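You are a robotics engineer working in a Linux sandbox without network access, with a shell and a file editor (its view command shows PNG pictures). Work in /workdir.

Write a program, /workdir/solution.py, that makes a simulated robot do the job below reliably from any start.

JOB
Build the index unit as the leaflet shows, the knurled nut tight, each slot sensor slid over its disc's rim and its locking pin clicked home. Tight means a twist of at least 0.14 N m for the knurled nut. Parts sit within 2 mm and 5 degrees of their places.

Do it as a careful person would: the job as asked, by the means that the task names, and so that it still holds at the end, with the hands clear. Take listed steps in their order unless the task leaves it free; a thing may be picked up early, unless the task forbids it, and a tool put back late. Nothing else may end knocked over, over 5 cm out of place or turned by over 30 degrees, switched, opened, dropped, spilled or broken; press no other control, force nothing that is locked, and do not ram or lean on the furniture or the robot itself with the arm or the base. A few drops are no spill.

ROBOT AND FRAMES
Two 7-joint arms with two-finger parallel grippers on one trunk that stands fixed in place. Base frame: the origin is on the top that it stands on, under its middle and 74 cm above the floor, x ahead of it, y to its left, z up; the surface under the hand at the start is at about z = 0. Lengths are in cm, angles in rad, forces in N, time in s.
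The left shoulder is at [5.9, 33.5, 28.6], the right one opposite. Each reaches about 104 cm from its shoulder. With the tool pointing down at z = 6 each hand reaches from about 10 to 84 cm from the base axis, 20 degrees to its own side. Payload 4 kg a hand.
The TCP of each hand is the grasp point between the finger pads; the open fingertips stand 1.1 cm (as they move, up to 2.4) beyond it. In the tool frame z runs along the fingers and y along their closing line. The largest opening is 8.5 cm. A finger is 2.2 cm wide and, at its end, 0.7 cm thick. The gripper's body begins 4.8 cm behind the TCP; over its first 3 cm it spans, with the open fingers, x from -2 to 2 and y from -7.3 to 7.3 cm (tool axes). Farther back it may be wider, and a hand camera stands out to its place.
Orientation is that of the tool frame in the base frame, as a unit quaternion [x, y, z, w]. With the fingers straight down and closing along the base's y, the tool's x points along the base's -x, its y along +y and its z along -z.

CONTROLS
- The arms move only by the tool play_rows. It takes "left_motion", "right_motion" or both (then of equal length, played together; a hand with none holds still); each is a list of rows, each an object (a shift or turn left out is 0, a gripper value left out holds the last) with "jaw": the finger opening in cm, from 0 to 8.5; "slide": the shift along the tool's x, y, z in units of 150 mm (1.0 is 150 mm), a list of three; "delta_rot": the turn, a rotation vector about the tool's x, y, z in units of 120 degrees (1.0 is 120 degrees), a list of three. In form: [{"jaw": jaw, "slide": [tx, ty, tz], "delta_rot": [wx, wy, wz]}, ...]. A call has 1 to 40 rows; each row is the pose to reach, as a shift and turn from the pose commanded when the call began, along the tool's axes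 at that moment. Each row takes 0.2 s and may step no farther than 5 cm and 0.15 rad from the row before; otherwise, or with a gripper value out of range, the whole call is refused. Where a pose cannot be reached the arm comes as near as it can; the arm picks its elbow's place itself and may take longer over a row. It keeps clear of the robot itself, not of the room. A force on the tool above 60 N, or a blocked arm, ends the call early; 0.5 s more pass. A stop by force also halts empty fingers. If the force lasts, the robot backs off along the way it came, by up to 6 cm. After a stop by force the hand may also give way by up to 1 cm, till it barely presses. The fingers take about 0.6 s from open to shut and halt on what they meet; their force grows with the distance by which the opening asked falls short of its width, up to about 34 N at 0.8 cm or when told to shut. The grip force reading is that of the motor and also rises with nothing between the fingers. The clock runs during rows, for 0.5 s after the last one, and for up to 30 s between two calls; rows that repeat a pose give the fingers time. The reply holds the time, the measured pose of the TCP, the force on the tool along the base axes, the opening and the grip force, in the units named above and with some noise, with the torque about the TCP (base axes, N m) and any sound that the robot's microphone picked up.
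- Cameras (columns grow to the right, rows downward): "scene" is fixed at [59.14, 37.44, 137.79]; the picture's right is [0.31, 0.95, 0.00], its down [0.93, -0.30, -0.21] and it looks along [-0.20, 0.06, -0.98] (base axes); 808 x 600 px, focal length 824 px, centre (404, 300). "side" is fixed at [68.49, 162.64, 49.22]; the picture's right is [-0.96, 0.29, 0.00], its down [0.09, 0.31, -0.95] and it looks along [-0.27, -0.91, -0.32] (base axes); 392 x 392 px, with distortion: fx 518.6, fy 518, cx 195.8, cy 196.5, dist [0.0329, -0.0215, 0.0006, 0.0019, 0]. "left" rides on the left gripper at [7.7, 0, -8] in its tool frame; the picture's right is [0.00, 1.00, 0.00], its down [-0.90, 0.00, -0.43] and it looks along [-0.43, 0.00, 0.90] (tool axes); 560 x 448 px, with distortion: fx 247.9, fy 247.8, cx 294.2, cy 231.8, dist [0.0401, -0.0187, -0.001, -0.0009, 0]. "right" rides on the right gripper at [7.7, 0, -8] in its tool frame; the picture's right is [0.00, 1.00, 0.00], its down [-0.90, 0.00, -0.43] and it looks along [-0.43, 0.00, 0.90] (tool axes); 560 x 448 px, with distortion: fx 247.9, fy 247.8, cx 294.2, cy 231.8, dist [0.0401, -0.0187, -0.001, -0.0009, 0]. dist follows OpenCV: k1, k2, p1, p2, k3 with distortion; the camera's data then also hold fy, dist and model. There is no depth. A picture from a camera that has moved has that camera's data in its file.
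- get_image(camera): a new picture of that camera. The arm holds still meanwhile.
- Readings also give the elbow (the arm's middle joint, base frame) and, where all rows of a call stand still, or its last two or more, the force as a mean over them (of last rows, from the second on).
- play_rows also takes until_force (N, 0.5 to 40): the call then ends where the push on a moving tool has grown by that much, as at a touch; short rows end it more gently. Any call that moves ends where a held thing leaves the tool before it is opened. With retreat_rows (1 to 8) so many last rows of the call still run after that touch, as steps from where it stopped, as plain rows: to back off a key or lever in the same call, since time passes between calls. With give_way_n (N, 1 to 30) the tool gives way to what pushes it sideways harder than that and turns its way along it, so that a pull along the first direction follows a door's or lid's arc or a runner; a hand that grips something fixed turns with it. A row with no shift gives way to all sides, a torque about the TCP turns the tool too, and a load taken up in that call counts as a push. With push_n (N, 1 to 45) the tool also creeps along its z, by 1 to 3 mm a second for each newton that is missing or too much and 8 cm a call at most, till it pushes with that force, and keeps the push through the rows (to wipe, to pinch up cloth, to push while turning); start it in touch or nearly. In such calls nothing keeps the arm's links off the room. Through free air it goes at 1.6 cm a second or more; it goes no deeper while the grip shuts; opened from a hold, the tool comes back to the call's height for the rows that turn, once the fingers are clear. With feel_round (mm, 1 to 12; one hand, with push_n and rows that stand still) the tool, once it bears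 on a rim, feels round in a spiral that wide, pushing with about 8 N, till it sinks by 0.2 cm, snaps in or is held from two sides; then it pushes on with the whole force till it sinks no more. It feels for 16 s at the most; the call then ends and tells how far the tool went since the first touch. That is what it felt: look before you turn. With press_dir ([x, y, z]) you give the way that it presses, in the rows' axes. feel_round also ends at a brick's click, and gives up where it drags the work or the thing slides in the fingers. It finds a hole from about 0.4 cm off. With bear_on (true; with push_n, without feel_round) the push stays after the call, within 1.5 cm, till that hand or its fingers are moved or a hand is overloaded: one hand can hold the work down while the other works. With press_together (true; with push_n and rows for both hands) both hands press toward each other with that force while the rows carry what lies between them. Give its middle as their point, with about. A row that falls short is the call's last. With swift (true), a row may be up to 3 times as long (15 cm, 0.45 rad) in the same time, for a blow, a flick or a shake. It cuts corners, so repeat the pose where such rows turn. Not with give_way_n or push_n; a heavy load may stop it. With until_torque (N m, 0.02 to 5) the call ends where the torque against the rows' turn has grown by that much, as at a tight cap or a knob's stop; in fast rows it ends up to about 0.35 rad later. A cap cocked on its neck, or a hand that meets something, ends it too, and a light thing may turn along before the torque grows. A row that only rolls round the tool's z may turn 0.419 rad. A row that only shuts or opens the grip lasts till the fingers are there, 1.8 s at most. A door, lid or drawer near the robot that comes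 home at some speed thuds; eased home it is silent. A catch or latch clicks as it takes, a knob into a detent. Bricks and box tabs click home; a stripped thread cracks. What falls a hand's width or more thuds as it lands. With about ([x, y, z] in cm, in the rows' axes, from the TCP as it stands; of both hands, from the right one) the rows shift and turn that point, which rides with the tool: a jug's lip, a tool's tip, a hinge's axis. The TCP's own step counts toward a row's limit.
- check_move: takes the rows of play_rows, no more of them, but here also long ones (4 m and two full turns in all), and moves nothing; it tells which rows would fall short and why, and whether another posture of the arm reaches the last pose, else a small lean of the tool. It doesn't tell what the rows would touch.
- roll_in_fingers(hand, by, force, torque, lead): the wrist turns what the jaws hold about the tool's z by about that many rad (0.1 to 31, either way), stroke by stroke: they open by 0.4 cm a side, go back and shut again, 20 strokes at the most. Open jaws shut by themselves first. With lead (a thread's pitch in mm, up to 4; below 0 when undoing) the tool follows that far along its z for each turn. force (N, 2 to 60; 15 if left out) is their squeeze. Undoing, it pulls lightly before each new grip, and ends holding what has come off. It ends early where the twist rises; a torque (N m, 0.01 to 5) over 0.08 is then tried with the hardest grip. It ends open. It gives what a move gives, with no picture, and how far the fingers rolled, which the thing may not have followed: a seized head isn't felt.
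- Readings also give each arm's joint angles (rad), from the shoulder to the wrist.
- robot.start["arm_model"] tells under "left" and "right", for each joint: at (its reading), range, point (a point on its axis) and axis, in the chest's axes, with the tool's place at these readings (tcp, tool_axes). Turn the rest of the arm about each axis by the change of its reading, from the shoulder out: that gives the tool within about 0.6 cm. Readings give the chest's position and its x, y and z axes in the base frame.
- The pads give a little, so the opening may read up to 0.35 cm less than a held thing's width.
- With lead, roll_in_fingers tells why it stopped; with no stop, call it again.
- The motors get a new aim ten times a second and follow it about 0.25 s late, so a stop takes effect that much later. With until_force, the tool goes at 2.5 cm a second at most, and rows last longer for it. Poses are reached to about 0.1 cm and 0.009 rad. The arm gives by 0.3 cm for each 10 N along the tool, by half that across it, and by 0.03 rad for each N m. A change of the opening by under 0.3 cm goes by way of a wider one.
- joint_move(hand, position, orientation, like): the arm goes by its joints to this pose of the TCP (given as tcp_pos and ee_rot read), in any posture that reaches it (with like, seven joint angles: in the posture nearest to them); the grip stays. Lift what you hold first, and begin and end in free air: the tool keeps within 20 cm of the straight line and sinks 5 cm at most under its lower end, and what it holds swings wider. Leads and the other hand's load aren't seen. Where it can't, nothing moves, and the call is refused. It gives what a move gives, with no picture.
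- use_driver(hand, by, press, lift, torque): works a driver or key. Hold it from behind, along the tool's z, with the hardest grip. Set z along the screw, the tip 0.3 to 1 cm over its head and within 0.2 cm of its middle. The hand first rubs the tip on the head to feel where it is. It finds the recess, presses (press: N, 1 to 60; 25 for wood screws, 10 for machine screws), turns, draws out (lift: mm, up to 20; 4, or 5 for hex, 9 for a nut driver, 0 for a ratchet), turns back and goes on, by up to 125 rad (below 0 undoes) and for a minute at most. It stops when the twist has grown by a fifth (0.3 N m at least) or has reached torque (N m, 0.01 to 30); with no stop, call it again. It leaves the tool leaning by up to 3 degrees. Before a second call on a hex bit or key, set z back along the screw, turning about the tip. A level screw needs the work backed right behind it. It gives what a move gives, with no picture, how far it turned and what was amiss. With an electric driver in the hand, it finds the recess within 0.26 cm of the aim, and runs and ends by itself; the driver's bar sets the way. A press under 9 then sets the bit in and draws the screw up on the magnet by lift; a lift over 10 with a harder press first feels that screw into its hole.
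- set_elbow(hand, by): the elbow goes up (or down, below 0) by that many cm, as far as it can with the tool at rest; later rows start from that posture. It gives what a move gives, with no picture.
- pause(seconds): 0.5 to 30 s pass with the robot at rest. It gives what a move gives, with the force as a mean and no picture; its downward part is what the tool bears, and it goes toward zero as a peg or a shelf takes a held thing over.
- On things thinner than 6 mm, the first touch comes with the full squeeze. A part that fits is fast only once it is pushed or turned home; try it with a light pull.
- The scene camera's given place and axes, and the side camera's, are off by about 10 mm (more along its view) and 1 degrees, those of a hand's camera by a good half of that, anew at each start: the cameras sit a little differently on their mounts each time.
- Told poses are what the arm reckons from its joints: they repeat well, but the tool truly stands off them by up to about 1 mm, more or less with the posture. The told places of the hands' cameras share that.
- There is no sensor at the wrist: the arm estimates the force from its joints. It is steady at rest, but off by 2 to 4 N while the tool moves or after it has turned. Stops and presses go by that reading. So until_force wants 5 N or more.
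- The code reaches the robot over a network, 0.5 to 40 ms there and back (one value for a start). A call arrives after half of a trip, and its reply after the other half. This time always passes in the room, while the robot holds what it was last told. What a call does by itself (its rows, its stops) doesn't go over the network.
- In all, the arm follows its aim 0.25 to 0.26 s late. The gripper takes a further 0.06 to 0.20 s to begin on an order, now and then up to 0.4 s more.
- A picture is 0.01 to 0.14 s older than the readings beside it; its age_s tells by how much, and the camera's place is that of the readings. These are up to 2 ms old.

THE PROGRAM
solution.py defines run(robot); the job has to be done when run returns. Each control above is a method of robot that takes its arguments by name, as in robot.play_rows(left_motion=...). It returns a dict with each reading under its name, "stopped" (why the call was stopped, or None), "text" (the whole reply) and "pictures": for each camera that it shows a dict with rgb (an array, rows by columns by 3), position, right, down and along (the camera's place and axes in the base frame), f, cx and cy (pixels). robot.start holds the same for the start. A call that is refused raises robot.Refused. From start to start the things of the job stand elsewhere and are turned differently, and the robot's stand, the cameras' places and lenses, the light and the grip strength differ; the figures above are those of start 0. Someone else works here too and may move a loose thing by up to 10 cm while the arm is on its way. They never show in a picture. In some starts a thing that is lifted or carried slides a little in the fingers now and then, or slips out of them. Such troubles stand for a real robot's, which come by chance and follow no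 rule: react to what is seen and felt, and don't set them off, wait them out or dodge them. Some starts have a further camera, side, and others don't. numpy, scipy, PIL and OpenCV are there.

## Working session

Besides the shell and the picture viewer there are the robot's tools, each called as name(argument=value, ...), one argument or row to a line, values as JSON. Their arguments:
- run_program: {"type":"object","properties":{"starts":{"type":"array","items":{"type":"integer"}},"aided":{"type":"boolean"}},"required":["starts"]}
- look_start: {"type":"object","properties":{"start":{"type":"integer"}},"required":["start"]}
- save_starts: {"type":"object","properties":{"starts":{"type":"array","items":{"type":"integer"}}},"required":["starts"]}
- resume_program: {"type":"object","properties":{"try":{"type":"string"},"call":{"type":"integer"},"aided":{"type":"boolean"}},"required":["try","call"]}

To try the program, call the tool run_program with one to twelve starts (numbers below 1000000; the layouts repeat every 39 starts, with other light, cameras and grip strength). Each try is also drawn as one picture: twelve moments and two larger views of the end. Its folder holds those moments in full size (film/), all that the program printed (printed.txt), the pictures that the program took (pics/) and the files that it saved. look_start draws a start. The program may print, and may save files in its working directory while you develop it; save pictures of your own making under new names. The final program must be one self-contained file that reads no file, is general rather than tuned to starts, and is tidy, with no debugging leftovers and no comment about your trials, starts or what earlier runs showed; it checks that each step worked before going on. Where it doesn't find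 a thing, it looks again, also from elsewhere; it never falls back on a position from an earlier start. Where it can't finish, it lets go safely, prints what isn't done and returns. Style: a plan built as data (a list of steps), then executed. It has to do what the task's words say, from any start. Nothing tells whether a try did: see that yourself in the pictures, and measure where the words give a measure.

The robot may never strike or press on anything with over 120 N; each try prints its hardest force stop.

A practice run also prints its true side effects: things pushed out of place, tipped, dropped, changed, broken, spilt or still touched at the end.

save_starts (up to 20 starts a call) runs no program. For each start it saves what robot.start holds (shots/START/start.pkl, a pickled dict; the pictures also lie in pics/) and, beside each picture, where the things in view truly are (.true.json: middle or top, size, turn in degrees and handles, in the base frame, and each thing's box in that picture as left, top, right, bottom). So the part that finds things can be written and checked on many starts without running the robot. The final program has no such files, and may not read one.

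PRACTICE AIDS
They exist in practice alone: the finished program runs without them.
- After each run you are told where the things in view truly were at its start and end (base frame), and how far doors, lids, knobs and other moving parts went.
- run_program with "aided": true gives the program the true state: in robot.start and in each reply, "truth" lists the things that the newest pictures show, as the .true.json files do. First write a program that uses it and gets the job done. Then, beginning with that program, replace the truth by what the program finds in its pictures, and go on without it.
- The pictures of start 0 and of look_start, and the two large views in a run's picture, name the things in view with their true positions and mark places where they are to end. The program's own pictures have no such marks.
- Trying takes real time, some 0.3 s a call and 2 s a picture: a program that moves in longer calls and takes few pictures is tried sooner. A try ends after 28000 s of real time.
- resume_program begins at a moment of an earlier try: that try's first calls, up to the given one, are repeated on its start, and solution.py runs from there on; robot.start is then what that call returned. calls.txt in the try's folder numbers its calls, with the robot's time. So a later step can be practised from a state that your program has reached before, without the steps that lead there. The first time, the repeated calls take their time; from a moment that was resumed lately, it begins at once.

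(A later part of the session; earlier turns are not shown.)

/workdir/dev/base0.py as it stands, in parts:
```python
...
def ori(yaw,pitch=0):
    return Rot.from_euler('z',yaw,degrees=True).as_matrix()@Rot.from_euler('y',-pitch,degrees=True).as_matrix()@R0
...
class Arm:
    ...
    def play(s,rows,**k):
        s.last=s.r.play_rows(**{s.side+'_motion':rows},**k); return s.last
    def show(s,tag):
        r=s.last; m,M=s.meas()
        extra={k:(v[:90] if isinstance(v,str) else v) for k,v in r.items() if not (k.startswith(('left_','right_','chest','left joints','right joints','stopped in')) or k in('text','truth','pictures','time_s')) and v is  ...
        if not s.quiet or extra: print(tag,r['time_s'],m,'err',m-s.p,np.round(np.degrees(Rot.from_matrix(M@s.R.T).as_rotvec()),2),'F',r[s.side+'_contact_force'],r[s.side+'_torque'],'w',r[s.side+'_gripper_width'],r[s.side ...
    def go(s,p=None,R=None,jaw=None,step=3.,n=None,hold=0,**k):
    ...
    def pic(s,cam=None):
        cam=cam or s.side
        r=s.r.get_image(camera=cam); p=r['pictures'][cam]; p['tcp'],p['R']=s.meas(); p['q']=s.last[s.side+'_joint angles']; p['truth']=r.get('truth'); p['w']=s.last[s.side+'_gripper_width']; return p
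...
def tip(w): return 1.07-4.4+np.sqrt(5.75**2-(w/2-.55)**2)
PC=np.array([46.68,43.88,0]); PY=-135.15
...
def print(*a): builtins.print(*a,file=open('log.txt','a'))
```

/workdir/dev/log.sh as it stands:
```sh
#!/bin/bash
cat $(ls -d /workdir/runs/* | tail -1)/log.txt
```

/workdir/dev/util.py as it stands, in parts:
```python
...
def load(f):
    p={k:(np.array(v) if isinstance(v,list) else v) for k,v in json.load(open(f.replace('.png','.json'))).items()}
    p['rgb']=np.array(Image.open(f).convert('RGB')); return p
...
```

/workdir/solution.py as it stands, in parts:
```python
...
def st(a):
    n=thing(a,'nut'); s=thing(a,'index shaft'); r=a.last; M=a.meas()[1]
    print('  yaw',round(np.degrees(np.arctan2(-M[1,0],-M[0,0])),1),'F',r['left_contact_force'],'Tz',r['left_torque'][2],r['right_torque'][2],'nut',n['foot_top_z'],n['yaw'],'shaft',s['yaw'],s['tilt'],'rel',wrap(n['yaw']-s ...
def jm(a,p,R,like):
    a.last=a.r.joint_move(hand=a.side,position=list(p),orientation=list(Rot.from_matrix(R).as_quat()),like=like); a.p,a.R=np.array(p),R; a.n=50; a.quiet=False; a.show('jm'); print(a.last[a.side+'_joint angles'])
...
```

View /workdir/pics/l0.png

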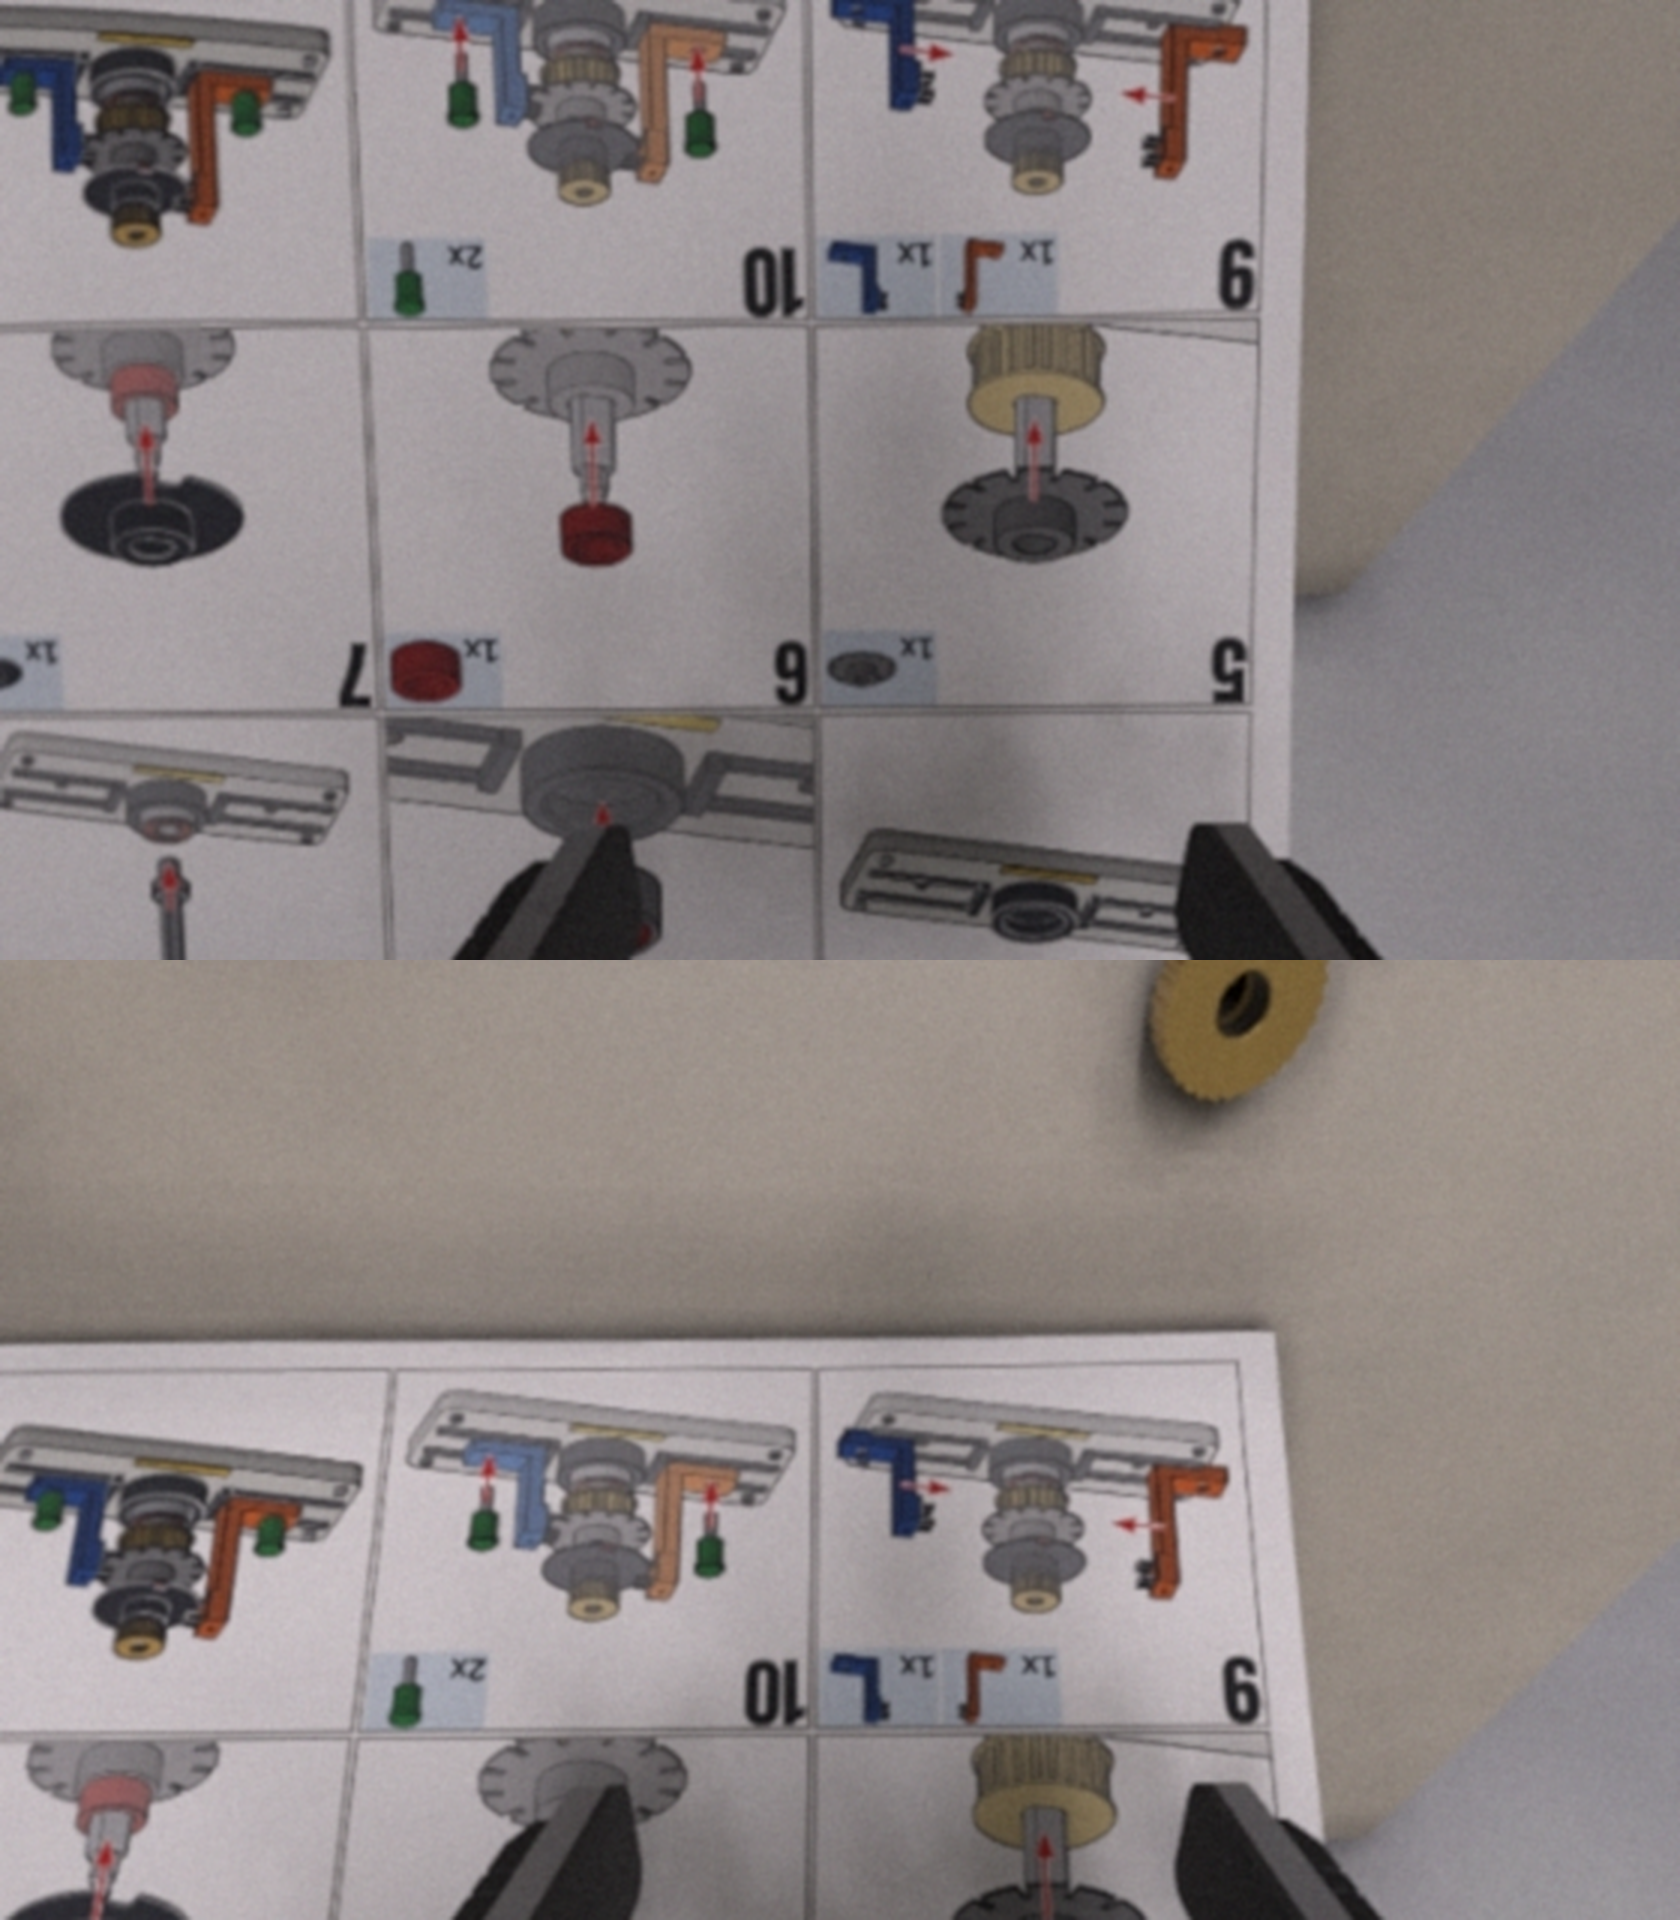

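View /workdir/pics/scenes0.png

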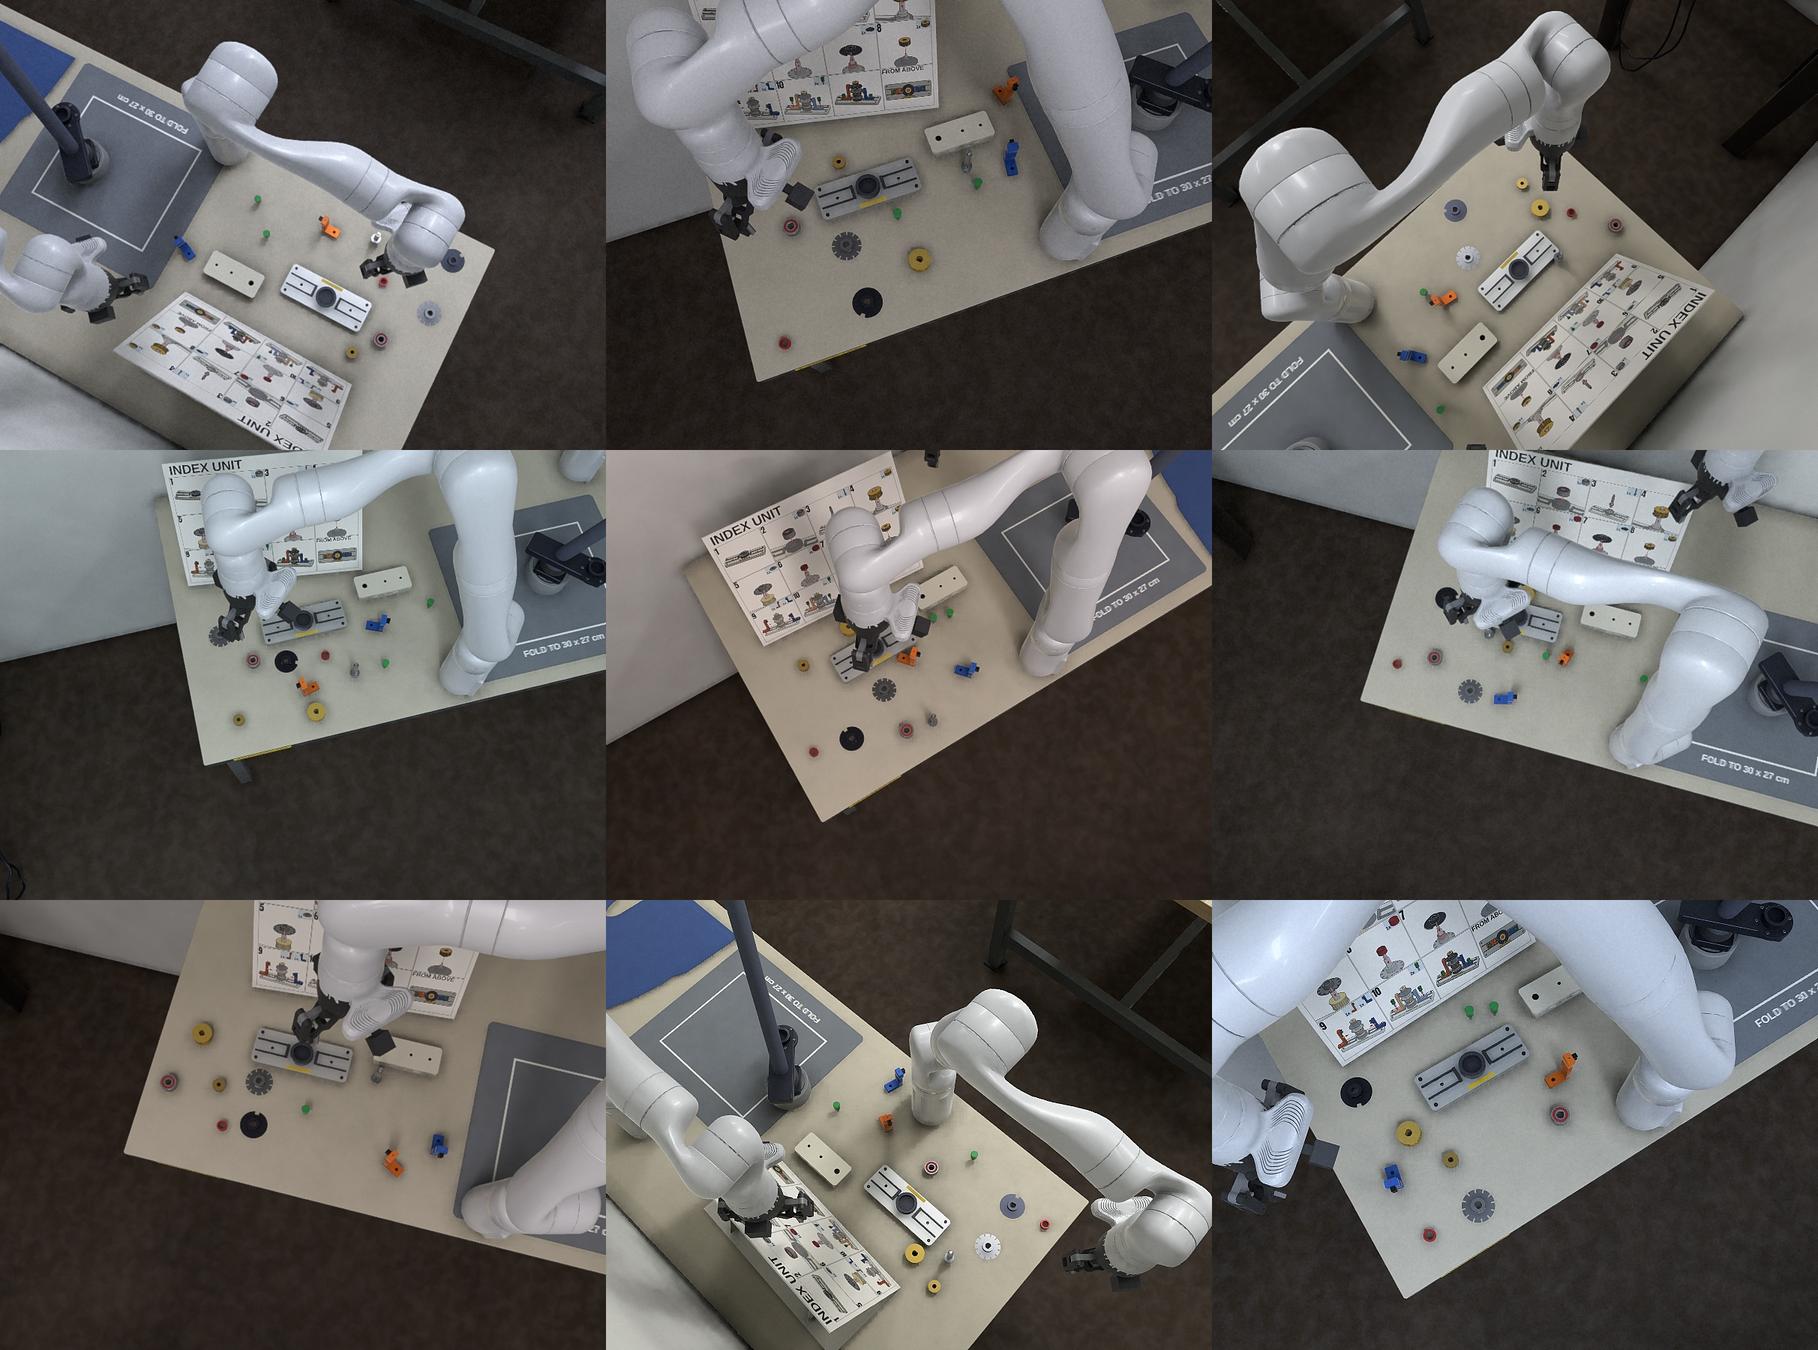

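```bash
cd /workdir && sed -n '/^def st/,/^def run/p' solution.py; sed -n '/^def jm/,/^def /p' solution.py; cat runs/018_start0/log.txt | tail -20; for i in 013 014 015; do echo == $i; sed -n '/^def run/,$p' runs/${i}_start0/solution.py; done
```

```text
def st(a):
    n=thing(a,'nut'); s=thing(a,'index shaft'); r=a.last; M=a.meas()[1]
    print('  yaw',round(np.degrees(np.arctan2(-M[1,0],-M[0,0])),1),'F',r['left_contact_force'],'Tz',r['left_torque'][2],r['right_torque'][2],'nut',n['foot_top_z'],n['yaw'],'shaft',s['yaw'],s['tilt'],'rel',wrap(n['yaw']-s['yaw']),[thing(a,k)['yaw'] for k in ('pulley','slotted','home')])
def jm(a,p,R,like):
    a.last=a.r.joint_move(hand=a.side,position=list(p),orientation=list(Rot.from_matrix(R).as_quat()),like=like); a.p,a.R=np.array(p),R; a.n=50; a.quiet=False; a.show('jm'); print(a.last[a.side+'_joint angles'])
def run(robot):
def jm(a,p,R,like):
    a.last=a.r.joint_move(hand=a.side,position=list(p),orientation=list(Rot.from_matrix(R).as_quat()),like=like); a.p,a.R=np.array(p),R; a.n=50; a.quiet=False; a.show('jm'); print(a.last[a.side+'_joint angles'])
def run(robot):
go 325.7 [40.26 37.32 12.55] err [ 0.079 -0.061 -0.039] [-0.01 -0.18 -0.22] F [3.9, -1.9, -1.6] [-0.12, -0.17, 0.49] w 5.2 0.1 
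[1.669, 1.084, 0.646, 1.592, -0.504, -0.398, -0.271]
go 327.6 [42.28 39.49  4.63] err [-0.022 -0.012  0.041] [-0.01 -0.18 -0.22] F [5.8, -3.0, -2.2] [0.08, 0.02, 0.65] w 5.24 0.1 
go 329.9 [45.17 42.25  4.59] err [ 0.039 -0.081  0.001] [-0.05 -0.09 -0.19] F [-0.7, 1.0, 1.9] [-0.34, 0.19, -0.07] w 5.24 0.0 
go 331.4 [45.15 42.35  4.68] err [-0.     0.06   0.091] [-0.01 -0.32 -0.16] F [-0.6, 0.2, 4.7] [-0.25, 0.09, 0.06] w 3.96 33.2 
go 332.6 [46.98 44.51 11.44] err [0.011 0.009 0.022] [ 0.09  0.1  -0.13] F [-0.1, 0.7, 0.5] [0.11, 0.06, -0.11] w 2.57 33.6 
  yaw -115.1 F [-0.1, 0.7, 0.5] Tz -0.11 0.05 nut [9.2, 10.6] -77.0 shaft nan None rel nan [126.0, 127.0, 127.0]
  yaw -119.0 F [0.4, 0.0, 0.8] Tz -0.08 -0.1 nut [9.2, 10.6] -81.0 shaft nan None rel nan [126.0, 127.0, 127.0]
  yaw -122.8 F [0.4, 0.4, 0.4] Tz -0.03 -0.12 nut [9.2, 10.6] -85.0 shaft nan None rel nan [126.0, 126.0, 127.0]
  yaw -126.8 F [-1.9, -0.1, -0.4] Tz -0.01 0.0 nut [9.2, 10.6] -89.0 shaft nan None rel nan [126.0, 125.0, 124.0]
  yaw -130.7 F [-0.5, -0.1, 1.3] Tz -0.05 -0.01 nut [9.2, 10.6] -93.0 shaft nan None rel nan [126.0, 123.0, 122.0]
  yaw -134.8 F [-0.5, 0.3, -0.1] Tz -0.04 -0.18 nut [9.2, 10.6] -97.0 shaft nan None rel nan [126.0, 121.0, 120.0]
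  yaw -138.6 F [-0.3, -0.4, 0.8] Tz 0.06 -0.18 nut [9.2, 10.6] -101.0 shaft nan None rel nan [126.0, 119.0, 118.0]
  yaw -142.8 F [-0.2, 0.1, -0.6] Tz -0.02 -0.27 nut [9.2, 10.6] -105.0 shaft nan None rel nan [126.0, 117.0, 116.0]
  yaw -146.9 F [-1.5, 0.6, 0.6] Tz -0.1 -0.11 nut [9.2, 10.6] -109.0 shaft nan None rel nan [126.0, 115.0, 114.0]
  yaw -151.0 F [0.0, 0.5, -0.2] Tz -0.01 -0.05 nut [9.2, 10.6] -113.0 shaft nan None rel nan [126.0, 112.0, 111.0]
  yaw -154.6 F [-1.2, 0.4, 0.6] Tz -0.09 -0.16 nut [9.2, 10.6] -117.0 shaft nan None rel nan [126.0, 108.0, 107.0]
  yaw -158.9 F [-1.7, -1.7, -0.2] Tz 0.11 -0.11 nut [9.2, 10.6] -121.0 shaft nan None rel nan [126.0, 106.0, 105.0]
  yaw -162.7 F [-1.2, -0.4, -1.2] Tz 0.06 -0.02 nut [9.2, 10.6] -125.0 shaft nan None rel nan [126.0, 103.0, 102.0]
  yaw -163.3 F [-0.7, 0.8, -1.2] Tz -0.03 0.01 nut [9.2, 10.6] -124.0 shaft nan None rel nan [126.0, 103.0, 102.0]
== 013
def run(robot):
    a=Arm(robot); out=[]
    for name,w,tz,seat in [('pulley',4,.4,4.1),('slotted',2.4,.35,5.9),('spacer',2,.25,7.0),('home',2.4,.35,8.0)]:
        t=thing(a,name); sy=thing(a,'index shaft')['yaw']; d=wrap(t['yaw']-sy)
        h=pick(a,name,-110+d/2,w,tz,safe=15); a.quiet=True
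        y=-110-d/2
        a.go(PC+Z*(h+12),ori(y+25)); a.go(PC+Z*(h+10.5),ori(y+25))
        a.go(PC+Z*(h+seat+.3),step=.2,until_force=6); a.true(name); a.true('index shaft')
        if name!='spacer':
          for dy in [25,20,16,12,8,4]:
            if a.meas()[0][2]<h+8.7: break
            a.go(R=ori(y+dy),n=4,push_n=5); print(dy,thing(a,name)['foot_top_z'],thing(a,name)['yaw'],thing(a,'index shaft')['yaw'],a.last['left_contact_force'],a.meas()[0][2]-h)
          a.go(PC+Z*(h+seat+.3),ori(y),step=.2)
          for dy in [10,25,10,0,-10,-25,0]:
            a.go(PC+Z*(h+seat+.3),ori(y+dy)); print(dy,thing(a,name)['foot_top_z'],thing(a,name)['yaw'],thing(a,'index shaft')['yaw'],a.last['left_contact_force'])
        a.go(PC+Z*(h+seat-.3),step=.2,until_force=6); a.true(name); a.true('index shaft')
        a.go(jaw=w+1.2); a.go([*a.p[:2],15]); a.true(name)
== 014
def run(robot):
    a=Arm(robot); b=Arm(robot,'right'); out=[]; a.quiet=True
    a.go(PC+Z*11.9,ori(-80)); st(a)
    R=ori(38,75); zt=R[:,2]
    g=PC+Z*4.0-zt*(tip(4)-.9)
    b.go([25,22,25],ori(0))
    rows=b.rows(g-zt*7+Z*12,R); print(robot.check_move(right_motion=rows)['text'])
    b.go(g-zt*7+Z*12,R,jaw=6); print(b.last['right_joint angles'])
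    out.append(b.pic('side')); out.append(b.pic('scene')); out.append(b.pic())
    pickle.dump(out,open('views.pkl','wb'))
== 015
def run(robot):
    a=Arm(robot); b=Arm(robot,'right'); out=[]; a.quiet=True
    a.go(PC+Z*11.9,ori(-80)); st(a)
    R=ori(38,75); zt=R[:,2]
    g=PC+Z*4.0-zt*(tip(4)-.9)
    b.go([25,22,25],ori(0))
    rows=b.rows(g-zt*7+Z*12,R); print(robot.check_move(right_motion=rows)['text'])
    b.go(g-zt*7+Z*12,R,jaw=6); print(b.last['right_joint angles'])
    out.append(b.pic('side')); out.append(b.pic('scene')); out.append(b.pic())
    pickle.dump(out,open('views.pkl','wb'))
```

```bash
cd /workdir && sed -n '/^def st/,/^def run/p' solution.py | head -n -1 > dev/base1.py && cat dev/base0.py dev/base1.py > solution.py && cat >> solution.py <<'EOF'
def run(robot):
    a=Arm(robot); out=[]; a.quiet=True
    a.go(PC+Z*17)
    w=0.9
    jm(a,PC+Z*16,ori(-20),[-.3,.5,0,1.7,0,.9,.5]); a.go(jaw=w)
    z0=10.55+tip(w)
    a.go(PC+Z*(z0+.4)); a.quiet=True
    def stroke(z,y0,y1,n,**k):
        T=[];F=[]
        for y in np.linspace(y0,y1,n+1)[1:]:
            R=ori(y); p=PC+Z*z
            rows=a.rows(p,R); a.play(rows+rows[-1:]*3,**k); a.p,a.R=p,R
            T.append(a.last['left_torque'][2]); F.append(a.last['left_contact_force'][2])
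            if a.last['stopped']: print(a.last['stopped']); break
            if z<z0: st(a)
        print('stroke',z-z0,np.mean(T[2:]),np.std(T[2:]),np.mean(F),T)
    stroke(z0+.4,-20,-100,10)
    for dz in (.6,1.2,1.6):
        rows=a.rows(PC+Z*(z0+.4),ori(-20)); a.play(rows); a.R=ori(-20)
        for z in np.linspace(z0,z0-dz,3):
            p=PC+Z*z; a.play(a.rows(p,a.R,step=.1)); a.p=p; a.quiet=False; a.show('down'); a.quiet=True
        out.append(a.pic()); out.append(a.pic('side'))
        stroke(z0-dz,-20,-100,10)
        p=PC+Z*(z0+.4); a.play(a.rows(p,a.R,step=.3)); a.p=p; st(a)
    rows=a.rows(PC+Z*(z0+.4),ori(-20)); a.play(rows); a.R=ori(-20)
    stroke(z0+.4,-20,-100,10)
    a.go(PC+Z*20); st(a)
    pickle.dump(out,open('views.pkl','wb'))
EOF
```

```text
(no output)
```

resume_program(
  try="012_start0",
  call=165,
  aided=true,
)

```text
start 0: the program crashed; ended at 311 s after 2 calls; force stops 0; side effects: none; picture: runs/019_start0/film.png
truly, at the start (base frame, cm): ball bearing middle [58.9, 52.6, 0.8], turned 120.0 degrees; index shaft middle [37.6, 58.5, 4.1], turned -75.0 degrees; timing pulley middle [40.8, 66.9, 0.9], turned 108.0 degrees; slotted disc middle [56.8, 64.7, 0.6], turned 15.0 degrees; spacer ring middle [47.1, 57.2, 0.5], turned 105.0 degrees; home disc middle [47.2, 73.6, 0.6], turned -168.0 degrees; short slot sensor middle [26.8, 16.8, 2.8], turned 19.0 degrees; tall slot sensor middle [32.1, 49.2, 3.9], turned 43.0 degrees; knurled nut middle [59.7, 45.7, 0.7], turned 0.0 degrees; locking pin middle [29.3, 35.4, 1.8], turned -120.0 degrees; locking pin middle [21.0, 35.8, 1.8], turned -61.0 degrees; index unit leaflet middle [57.9, 22.0, 13.3], turned -136.0 degrees; shaft board middle [35.7,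 25.8, 1.1], turned -135.0 degrees
truly, at the end (base frame, cm): ball bearing middle [46.7, 43.9, 2.5], turned 117.0 degrees; index shaft middle [46.7, 43.9, 5.9], turned 127.0 degrees; timing pulley middle [46.7, 43.9, 5.0], turned 126.0 degrees; slotted disc middle [46.7, 43.9, 6.5], turned 126.0 degrees; home disc middle [46.7, 43.9, 8.6], turned 127.0 degrees; short slot sensor middle [26.8, 16.8, 2.8], turned 19.0 degrees; tall slot sensor middle [32.1, 49.2, 3.9], turned 43.0 degrees; knurled nut middle [46.7, 43.9, 9.9], turned -78.0 degrees; locking pin middle [29.3, 35.4, 1.8], turned -120.0 degrees; locking pin middle [21.0, 35.8, 1.8], turned -61.0 degrees; index unit leaflet middle [57.9, 22.0, 13.3], turned -136.0 degrees; shaft board middle [35.7, 25.8, 1.1], turned -135.0 degrees
Traceback (most recent call last):
  File "solution.py", line 84, in run
    jm(a,PC+Z*16,ori(-20),[-.3,.5,0,1.7,0,.9,.5]); a.go(jaw=w)
    ~~^^^^^^^^^^^^^^^^^^^^^^^^^^^^^^^^^^^^^^^^^^^
  File "solution.py", line 79, in jm
    a.last=a.r.joint_move(hand=a.side,position=list(p),orientation=list(Rot.from_matrix(R).as_quat()),like=like); a.p,a.R=np.array(p),R; a.n=50; a.quiet=False; a.show('jm'); print(a.last[a.side+'_joint angles'])
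           ~~~~~~~~~~~~~~^^^^^^^^^^^^^^^^^^^^^^^^^^^^^^^^^^^^^^^^^^^^^^^^^^^^^^^^^^^^^^^^^^^^^^^^^^^^^^^^^^^^^^^
Refused: it found no way there; nothing moved
```

```bash
cd /workdir && dev/log.sh
```

```text
cat: /workdir/runs/019_start0/log.txt: No such file or directory
```

```bash
cd /workdir && python -c "
import pickle,pprint
s=pickle.load(open('shots/0/start.pkl','rb'))
pprint.pprint(s['arm_model'],width=200)
print([k for k in s])
for i in (1,2,7,17):
    s=pickle.load(open(f'shots/{i}/start.pkl','rb'))
    print(s['chest position'],s['chest axes'],s['left_tcp_pos'],s['left_ee_rot'],s['left_joint angles'],s['right_tcp_pos'],s['right_joint angles'],s['arm_model']['left']['joints'][0] if 'joints' in s['arm_model']['left'] else '')
"; cat runs/018_start0/log.txt | head -3
```

```text
{'left': {'at': [-0.20473, 0.45099, 0.50789, 1.45752, -0.22148, 1.29067, -2.40943],
          'axis': [[0.0, 0.0, -1.0], [-0.2032, 0.9791, 0.0], [0.4268, 0.0886, 0.9], [-0.6061, 0.7666, 0.212], [0.7151, 0.6419, -0.2767], [-0.6678, 0.7443, 0.0008], [-0.0008, 0.0004, -1.0]],
          'point': [[6.0, 33.0, -12.83], [5.89, 33.53, 0.0], [14.74, 36.01, 18.94], [24.11, 37.39, 37.74], [39.4, 50.28, 31.83], [46.98, 57.07, 28.9], [46.98, 57.06, 12.16]],
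          'range': [[-3.05433, 3.05433], [-2.19911, 2.19911], [-3.05433, 3.05433], [0.03491, 2.53073], [-3.05433, 3.05433], [-2.04204, 2.04204], [-3.05433, 3.05433]],
          'slides': [False, False, False, False, False, False, False],
          'tcp': [46.97, 57.07, -2.05],
          'tool_axes': [[-1.0, 0.0009, 0.0008], [0.0009, 1.0, 0.0004], [-0.0008, 0.0004, -1.0]]},
 'right': {'at': [0.91525, 0.4859, 0.03927, 1.38457, -0.01902, 1.27165, 2.26666],
           'axis': [[0.0, 0.0, 1.0], [-0.7927, 0.6096, 0.0], [-0.2847, -0.3702, -0.8842], [-0.7709, 0.6367, -0.0183], [-0.6126, -0.7333, 0.2949], [-0.7675, 0.6411, -0.0001], [0.0, 0.0002, 1.0]],
           'point': [[6.0, -33.0, -12.83], [6.43, -33.33, 0.0], [12.92, -25.93, 18.61], [18.42, -17.73, 37.2], [30.7, -2.04, 31.04], [37.17, 5.74, 27.91], [37.16, 5.74, 11.17]],
           'range': [[-3.05433, 3.05433], [-2.19911, 2.19911], [-3.05433, 3.05433], [0.03491, 2.53073], [-3.05433, 3.05433], [-2.04204, 2.04204], [-3.05433, 3.05433]],
           'slides': [False, False, False, False, False, False, False],
           'tcp': [37.16, 5.74, -3.04],
           'tool_axes': [[-1.0, 0.0001, 0.0], [0.0001, 1.0, -0.0002], [0.0, -0.0002, -1.0]]}}
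['stopped', 'text', 'time_s', 'left_tcp_pos', 'left_ee_rot', 'left_contact_force', 'left_torque', 'left_gripper_width', 'left_gripper_force', 'left_joint angles', 'left_elbow', 'right_tcp_pos', 'right_ee_rot', 'right_contact_force', 'right_torque', 'right_gripper_width', 'right_gripper_force', 'right_joint angles', 'right_elbow', 'chest position', 'chest axes', 'pictures', 'arm_model']
[0.0, 0.01, 28.58] [[1.0, 0.0004, 0.0], [-0.0004, 1.0, 0.0], [0.0, 0.0, 1.0]] [49.23, 56.85, 25.06] [0.0, 1.0, 0.0, 0.0] [-0.155, 0.517, 0.571, 1.421, -0.281, 1.286, -2.396] [37.33, 4.68, 24.33] [0.876, 0.478, 0.003, 1.436, -0.002, 1.225, 2.269] 
[0.01, -0.0, 28.57] [[1.0, 0.0004, 0.0], [-0.0004, 1.0, 0.0], [0.0, 0.0, 1.0]] [48.24, 57.16, 25.99] [0.0, 1.0, 0.0, 0.0] [-0.188, 0.485, 0.531, 1.429, -0.248, 1.293, -2.405] [37.29, 4.59, 33.8] [0.932, 0.428, 0.099, 1.211, -0.044, 1.504, 2.302] 
[-0.01, 0.0, 28.59] [[1.0, 0.0004, 0.0], [-0.0004, 1.0, 0.0], [0.0, 0.0, 1.0]] [47.82, 58.1, 27.13] [0.0, 1.0, 0.0, 0.0] [-0.166, 0.49, 0.607, 1.401, -0.279, 1.337, -2.358] [37.4, 3.59, 28.93] [0.862, 0.429, 0.007, 1.365, -0.003, 1.347, 2.286] 
[0.0, -0.01, 28.58] [[1.0, 0.0, 0.0], [0.0, 1.0, 0.0], [0.0, 0.0, 1.0]] [43.09, 46.59, 28.52] [0.0, 1.0, 0.0, 0.0] [0.14, 0.255, 0.634, 1.679, -0.157, 1.258, -2.615] [36.89, 7.34, 29.95] [0.951, 0.487, 0.063, 1.239, -0.03, 1.415, 2.251] 
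jm 315.9 [46.97 44.54 16.39] err [ 0.001  0.039 -0.029] [0.03 0.12 0.3 ] F [-3.4, 0.4, -1.5] [-0.11, -0.58, -0.16] w 3.64 0.1 
[-0.705, 0.703, -0.403, 1.485, -0.049, 1.311, -0.768]
go 316.6 [46.95 44.54 14.38] err [-0.019  0.039 -0.039] [-0.14  0.14  0.22] F [-2.5, -1.1, -1.7] [-0.01, -0.32, 0.03] w 3.64 0.1 
```

```bash
cd /workdir && sed -i 's/jm(a,PC+Z\*16,ori(-20),\[-.3,.5,0,1.7,0,.9,.5\]); a.go(jaw=w)/jm(a,PC+Z*17,ori(-115),[-.3,.5,0,1.7,0,.9,-.5]); a.go(R=ori(-20)); a.go(jaw=w)/' solution.py
```

```text
(no output)
```

resume_program(
  try="012_start0",
  call=165,
  aided=true,
)

```text
start 0: the program ran to its end; ended at 418 s after 78 calls; force stops 0; side effects: none; picture: runs/020_start0/film.png
truly, at the start (base frame, cm): ball bearing middle [58.9, 52.6, 0.8], turned 120.0 degrees; index shaft middle [37.6, 58.5, 4.1], turned -75.0 degrees; timing pulley middle [40.8, 66.9, 0.9], turned 108.0 degrees; slotted disc middle [56.8, 64.7, 0.6], turned 15.0 degrees; spacer ring middle [47.1, 57.2, 0.5], turned 105.0 degrees; home disc middle [47.2, 73.6, 0.6], turned -168.0 degrees; short slot sensor middle [26.8, 16.8, 2.8], turned 19.0 degrees; tall slot sensor middle [32.1, 49.2, 3.9], turned 43.0 degrees; knurled nut middle [59.7, 45.7, 0.7], turned 0.0 degrees; locking pin middle [29.3, 35.4, 1.8], turned -120.0 degrees; locking pin middle [21.0, 35.8, 1.8], turned -61.0 degrees; index unit leaflet middle [57.9, 22.0, 13.3], turned -136.0 degrees; shaft board middle [35.7, 25.8, 1.1], turned -135.0 degrees
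truly, at the end (base frame, cm): ball bearing middle [46.7, 43.9, 2.5], turned 112.0 degrees; index shaft middle [46.7, 43.9, 5.9], turned -62.0 degrees; timing pulley middle [46.7, 43.9, 5.0], turned -62.0 degrees; slotted disc middle [46.7, 43.9, 6.5], turned -62.0 degrees; home disc middle [46.7, 43.9, 8.6], turned -61.0 degrees; short slot sensor middle [26.8, 16.8, 2.8], turned 19.0 degrees; tall slot sensor middle [32.1, 49.2, 3.9], turned 43.0 degrees; knurled nut middle [46.7, 43.9, 9.9], turned 82.0 degrees; locking pin middle [29.3, 35.4, 1.8], turned -120.0 degrees; locking pin middle [21.0, 35.8, 1.8], turned -61.0 degrees; index unit leaflet middle [57.9, 22.0, 13.3], turned -136.0 degrees; shaft board middle [35.7, 25.8, 1.1], turned -135.0 degrees
```

```bash
cd /workdir && dev/log.sh
```

```text
jm 315.6 [46.67 43.86 17.05] err [-0.01 -0.02  0.05] [-0.06  0.1  -0.  ] F [-3.8, -1.4, -1.1] [0.1, -0.79, -0.52] w 3.64 0.1 
[-0.075, 0.422, 0.262, 1.808, -0.131, 0.93, -0.742]
go 318.6 [46.7  43.92 16.99] err [ 0.02  0.04 -0.01] [-0.25 -0.07  0.19] F [-1.3, 0.4, -0.9] [-0.17, -0.28, -0.3] w 3.64 0.1 
go 319.8 [46.7  43.91 17.  ] err [0.02  0.029 0.   ] [-0.24 -0.07  0.07] F [-0.5, 0.4, -0.9] [-0.17, -0.21, -0.31] w 0.88 0.2 
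go 320.7 [46.69 43.87 13.29] err [ 0.01  -0.01  -0.079] [-0.24 -0.07  0.18] F [0.1, 0.3, -0.6] [-0.07, -0.02, -0.32] w 0.88 0.1 
stroke 0.40000000000000036 -0.23625000000000002 0.06781177995009421 -1.75 [-0.25, -0.16, -0.24, -0.14, -0.17, -0.35, -0.19, -0.31, -0.28, -0.21]
down 338.0 [46.67 43.93 12.97] err [-0.01   0.05   0.001] [-0.23  0.04  0.08] F [-0.9, 0.8, -0.5] [-0.16, -0.29, -0.22] w 0.88 0.1 
down 339.3 [46.72 43.93 12.95] err [0.04  0.05  0.281] [-0.13 -0.09  0.08] F [-2.1, 0.6, 6.1] [-0.05, -0.27, -0.17] w 0.83 0.1 
down 340.4 [46.75 43.93 12.96] err [0.07  0.05  0.591] [-0.13 -0.09  0.08] F [-3.6, 0.2, 11.6] [-0.07, -0.14, -0.17] w 0.83 0.0 
  yaw -27.9 F [-3.6, -0.2, 12.4] Tz -0.36 0.05 nut [9.2, 10.6] -86.0 shaft 119.0 0 rel 155.0 [118.0, 119.0, 119.0]
  yaw -35.6 F [-3.0, -0.7, 12.0] Tz -0.33 0.05 nut [9.2, 10.6] -94.0 shaft 111.0 0 rel 155.0 [110.0, 111.0, 111.0]
  yaw -44.0 F [-3.1, -0.3, 11.1] Tz -0.22 0.02 nut [9.2, 10.6] -102.0 shaft 103.0 0 rel 155.0 [102.0, 102.0, 103.0]
  yaw -52.0 F [-3.6, -2.4, 11.1] Tz -0.25 0.02 nut [9.2, 10.6] -109.0 shaft 95.0 0 rel 156.0 [95.0, 95.0, 96.0]
  yaw -59.8 F [-2.8, -1.3, 11.5] Tz -0.29 0.04 nut [9.1, 10.6] -117.0 shaft 87.0 0 rel 156.0 [87.0, 87.0, 88.0]
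  yaw -67.8 F [-3.2, -1.8, 9.9] Tz -0.15 0.01 nut [9.2, 10.6] -124.0 shaft 81.0 0 rel 155.0 [80.0, 81.0, 82.0]
  yaw -75.9 F [-4.2, -2.2, 10.5] Tz -0.19 0.04 nut [9.2, 10.6] -132.0 shaft 73.0 0 rel 155.0 [72.0, 73.0, 74.0]
  yaw -83.8 F [-4.0, -1.8, 11.3] Tz -0.35 0.04 nut [9.1, 10.6] -140.0 shaft 65.0 0 rel 155.0 [65.0, 65.0, 66.0]
  yaw -91.8 F [-4.4, -2.5, 10.8] Tz -0.29 0.01 nut [9.1, 10.6] -148.0 shaft 57.0 1 rel 155.0 [56.0, 57.0, 58.0]
  yaw -100.0 F [-2.5, -3.2, 9.9] Tz -0.29 0.04 nut [9.1, 10.6] -151.0 shaft 54.0 0 rel 155.0 [53.0, 54.0, 54.0]
stroke -0.5999999999999996 -0.25375000000000003 0.060402297141747836 11.05 [-0.36, -0.33, -0.22, -0.25, -0.29, -0.15, -0.19, -0.35, -0.29, -0.29]
  yaw -99.9 F [-2.3, -1.5, -1.7] Tz -0.49 0.01 nut [9.2, 10.6] -151.0 shaft 54.0 0 rel 155.0 [53.0, 54.0, 54.0]
down 359.1 [46.69 43.88 12.95] err [ 0.01   0.    -0.019] [ 0.23 -0.04 -0.17] F [-0.3, 0.5, 0.0] [-0.12, -0.14, -0.32] w 0.88 0.0 
down 360.8 [46.76 43.91 12.96] err [0.08  0.03  0.591] [ 0.    0.   -0.17] F [-3.2, -1.0, 12.4] [-0.13, -0.01, -0.44] w 0.88 0.0 
down 362.5 [46.78 43.92 12.95] err [0.1   0.04  1.181] [ 0.07 -0.25 -0.15] F [-4.9, -1.4, 24.6] [-0.14, 0.11, -0.53] w 0.88 0.7 
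  yaw -27.8 F [-5.2, -1.1, 23.8] Tz -0.24 0.08 nut [9.1, 10.6] -158.0 shaft 51.0 1 rel 151.0 [50.0, 51.0, 52.0]
  yaw -36.0 F [-6.3, -0.9, 23.8] Tz -0.3 0.03 nut [9.1, 10.6] -167.0 shaft 43.0 1 rel 150.0 [43.0, 43.0, 44.0]
  yaw -43.7 F [-7.0, -2.6, 22.6] Tz -0.17 0.04 nut [9.1, 10.6] -170.0 shaft 40.0 0 rel 150.0 [39.0, 39.0, 40.0]
  yaw -52.0 F [-5.0, -3.3, 23.3] Tz -0.24 0.04 nut [9.1, 10.6] -176.0 shaft 36.0 1 rel 148.0 [35.0, 35.0, 36.0]
  yaw -59.8 F [-5.5, -2.9, 23.5] Tz -0.21 0.08 nut [9.1, 10.6] 177.0 shaft 28.0 0 rel 149.0 [27.0, 28.0, 28.0]
  yaw -67.8 F [-5.6, -2.9, 22.9] Tz -0.12 0.08 nut [9.1, 10.6] 169.0 shaft 20.0 1 rel 149.0 [19.0, 20.0, 20.0]
  yaw -76.2 F [-7.5, -4.0, 22.6] Tz -0.17 0.07 nut [9.1, 10.6] 160.0 shaft 12.0 1 rel 148.0 [11.0, 11.0, 12.0]
  yaw -84.1 F [-6.3, -4.5, 21.7] Tz -0.35 0.12 nut [9.1, 10.6] 156.0 shaft 8.0 1 rel 148.0 [7.0, 7.0, 8.0]
  yaw -91.9 F [-6.1, -3.8, 23.0] Tz -0.24 0.09 nut [9.1, 10.6] 154.0 shaft 6.0 1 rel 148.0 [5.0, 5.0, 6.0]
  yaw -99.8 F [-5.1, -4.7, 21.1] Tz -0.18 0.1 nut [9.1, 10.6] 152.0 shaft 5.0 1 rel 147.0 [4.0, 4.0, 5.0]
stroke -1.1999999999999993 -0.21 0.0648074069840786 22.83 [-0.24, -0.3, -0.17, -0.24, -0.21, -0.12, -0.17, -0.35, -0.24, -0.18]
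  yaw -99.8 F [-1.9, -2.0, -2.3] Tz -0.41 0.11 nut [9.2, 10.6] 152.0 shaft 4.0 0 rel 148.0 [4.0, 4.0, 5.0]
down 381.6 [46.68 43.88 13.  ] err [0.    0.    0.031] [ 0.23 -0.04 -0.28] F [-1.3, 0.1, -0.6] [-0.16, -0.1, -0.12] w 0.88 0.0 
down 383.9 [46.76 43.9  12.95] err [0.08  0.02  0.781] [-0.13 -0.09 -0.04] F [-3.8, -1.0, 17.0] [-0.29, 0.06, -0.16] w 0.88 0.9 
down 386.0 [46.82 43.94 12.95] err [0.14  0.06  1.581] [-0.15 -0.21  0.08] F [-6.6, -1.4, 32.7] [-0.29, 0.17, -0.19] w 0.88 0.4 
  yaw -27.8 F [-7.5, -0.9, 32.9] Tz -0.1 0.04 nut [9.1, 10.6] 145.0 shaft 0.0 1 rel 145.0 [-1.0, 0.0, 0.0]
  yaw -35.7 F [-7.9, -2.0, 32.9] Tz -0.27 0.02 nut [9.1, 10.6] 137.0 shaft -7.0 1 rel 144.0 [-8.0, -7.0, -7.0]
  yaw -44.0 F [-7.5, -2.5, 31.7] Tz -0.21 -0.03 nut [9.1, 10.6] 129.0 shaft -15.0 1 rel 144.0 [-16.0, -15.0, -15.0]
  yaw -52.0 F [-7.8, -2.5, 32.0] Tz -0.28 0.0 nut [9.1, 10.6] 121.0 shaft -23.0 0 rel 144.0 [-24.0, -23.0, -23.0]
  yaw -59.9 F [-7.4, -3.4, 31.0] Tz -0.17 0.0 nut [9.1, 10.6] 115.0 shaft -29.0 0 rel 144.0 [-30.0, -29.0, -28.0]
  yaw -68.1 F [-7.3, -3.4, 31.7] Tz -0.23 0.0 nut [9.1, 10.6] 107.0 shaft -37.0 1 rel 144.0 [-38.0, -37.0, -37.0]
  yaw -75.9 F [-7.6, -5.0, 30.7] Tz -0.23 0.01 nut [9.1, 10.6] 99.0 shaft -45.0 1 rel 144.0 [-46.0, -45.0, -44.0]
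  yaw -83.8 F [-7.8, -3.8, 30.8] Tz -0.06 0.04 nut [9.1, 10.6] 91.0 shaft -53.0 1 rel 144.0 [-53.0, -53.0, -52.0]
  yaw -91.9 F [-8.6, -4.1, 30.9] Tz -0.25 0.03 nut [9.1, 10.6] 84.0 shaft -60.0 1 rel 144.0 [-61.0, -60.0, -59.0]
  yaw -99.8 F [-9.1, -4.6, 30.2] Tz -0.26 0.03 nut [9.1, 10.6] 83.0 shaft -61.0 1 rel 144.0 [-62.0, -61.0, -61.0]
stroke -1.5999999999999996 -0.21125 0.06508408023472406 31.479999999999997 [-0.1, -0.27, -0.21, -0.28, -0.17, -0.23, -0.23, -0.06, -0.25, -0.26]
  yaw -99.9 F [-2.7, -0.7, -1.6] Tz -0.43 0.02 nut [9.2, 10.6] 82.0 shaft -62.0 0 rel 144.0 [-62.0, -62.0, -61.0]
stroke 0.40000000000000036 -0.29125 0.10682198977738619 -1.3 [-0.35, -0.23, -0.26, -0.14, -0.12, -0.32, -0.45, -0.32, -0.39, -0.33]
  yaw -99.9 F [-2.1, 0.3, -2.0] Tz -0.45 0.07 nut [9.2, 10.6] 82.0 shaft -62.0 0 rel 144.0 [-62.0, -62.0, -61.0]
```

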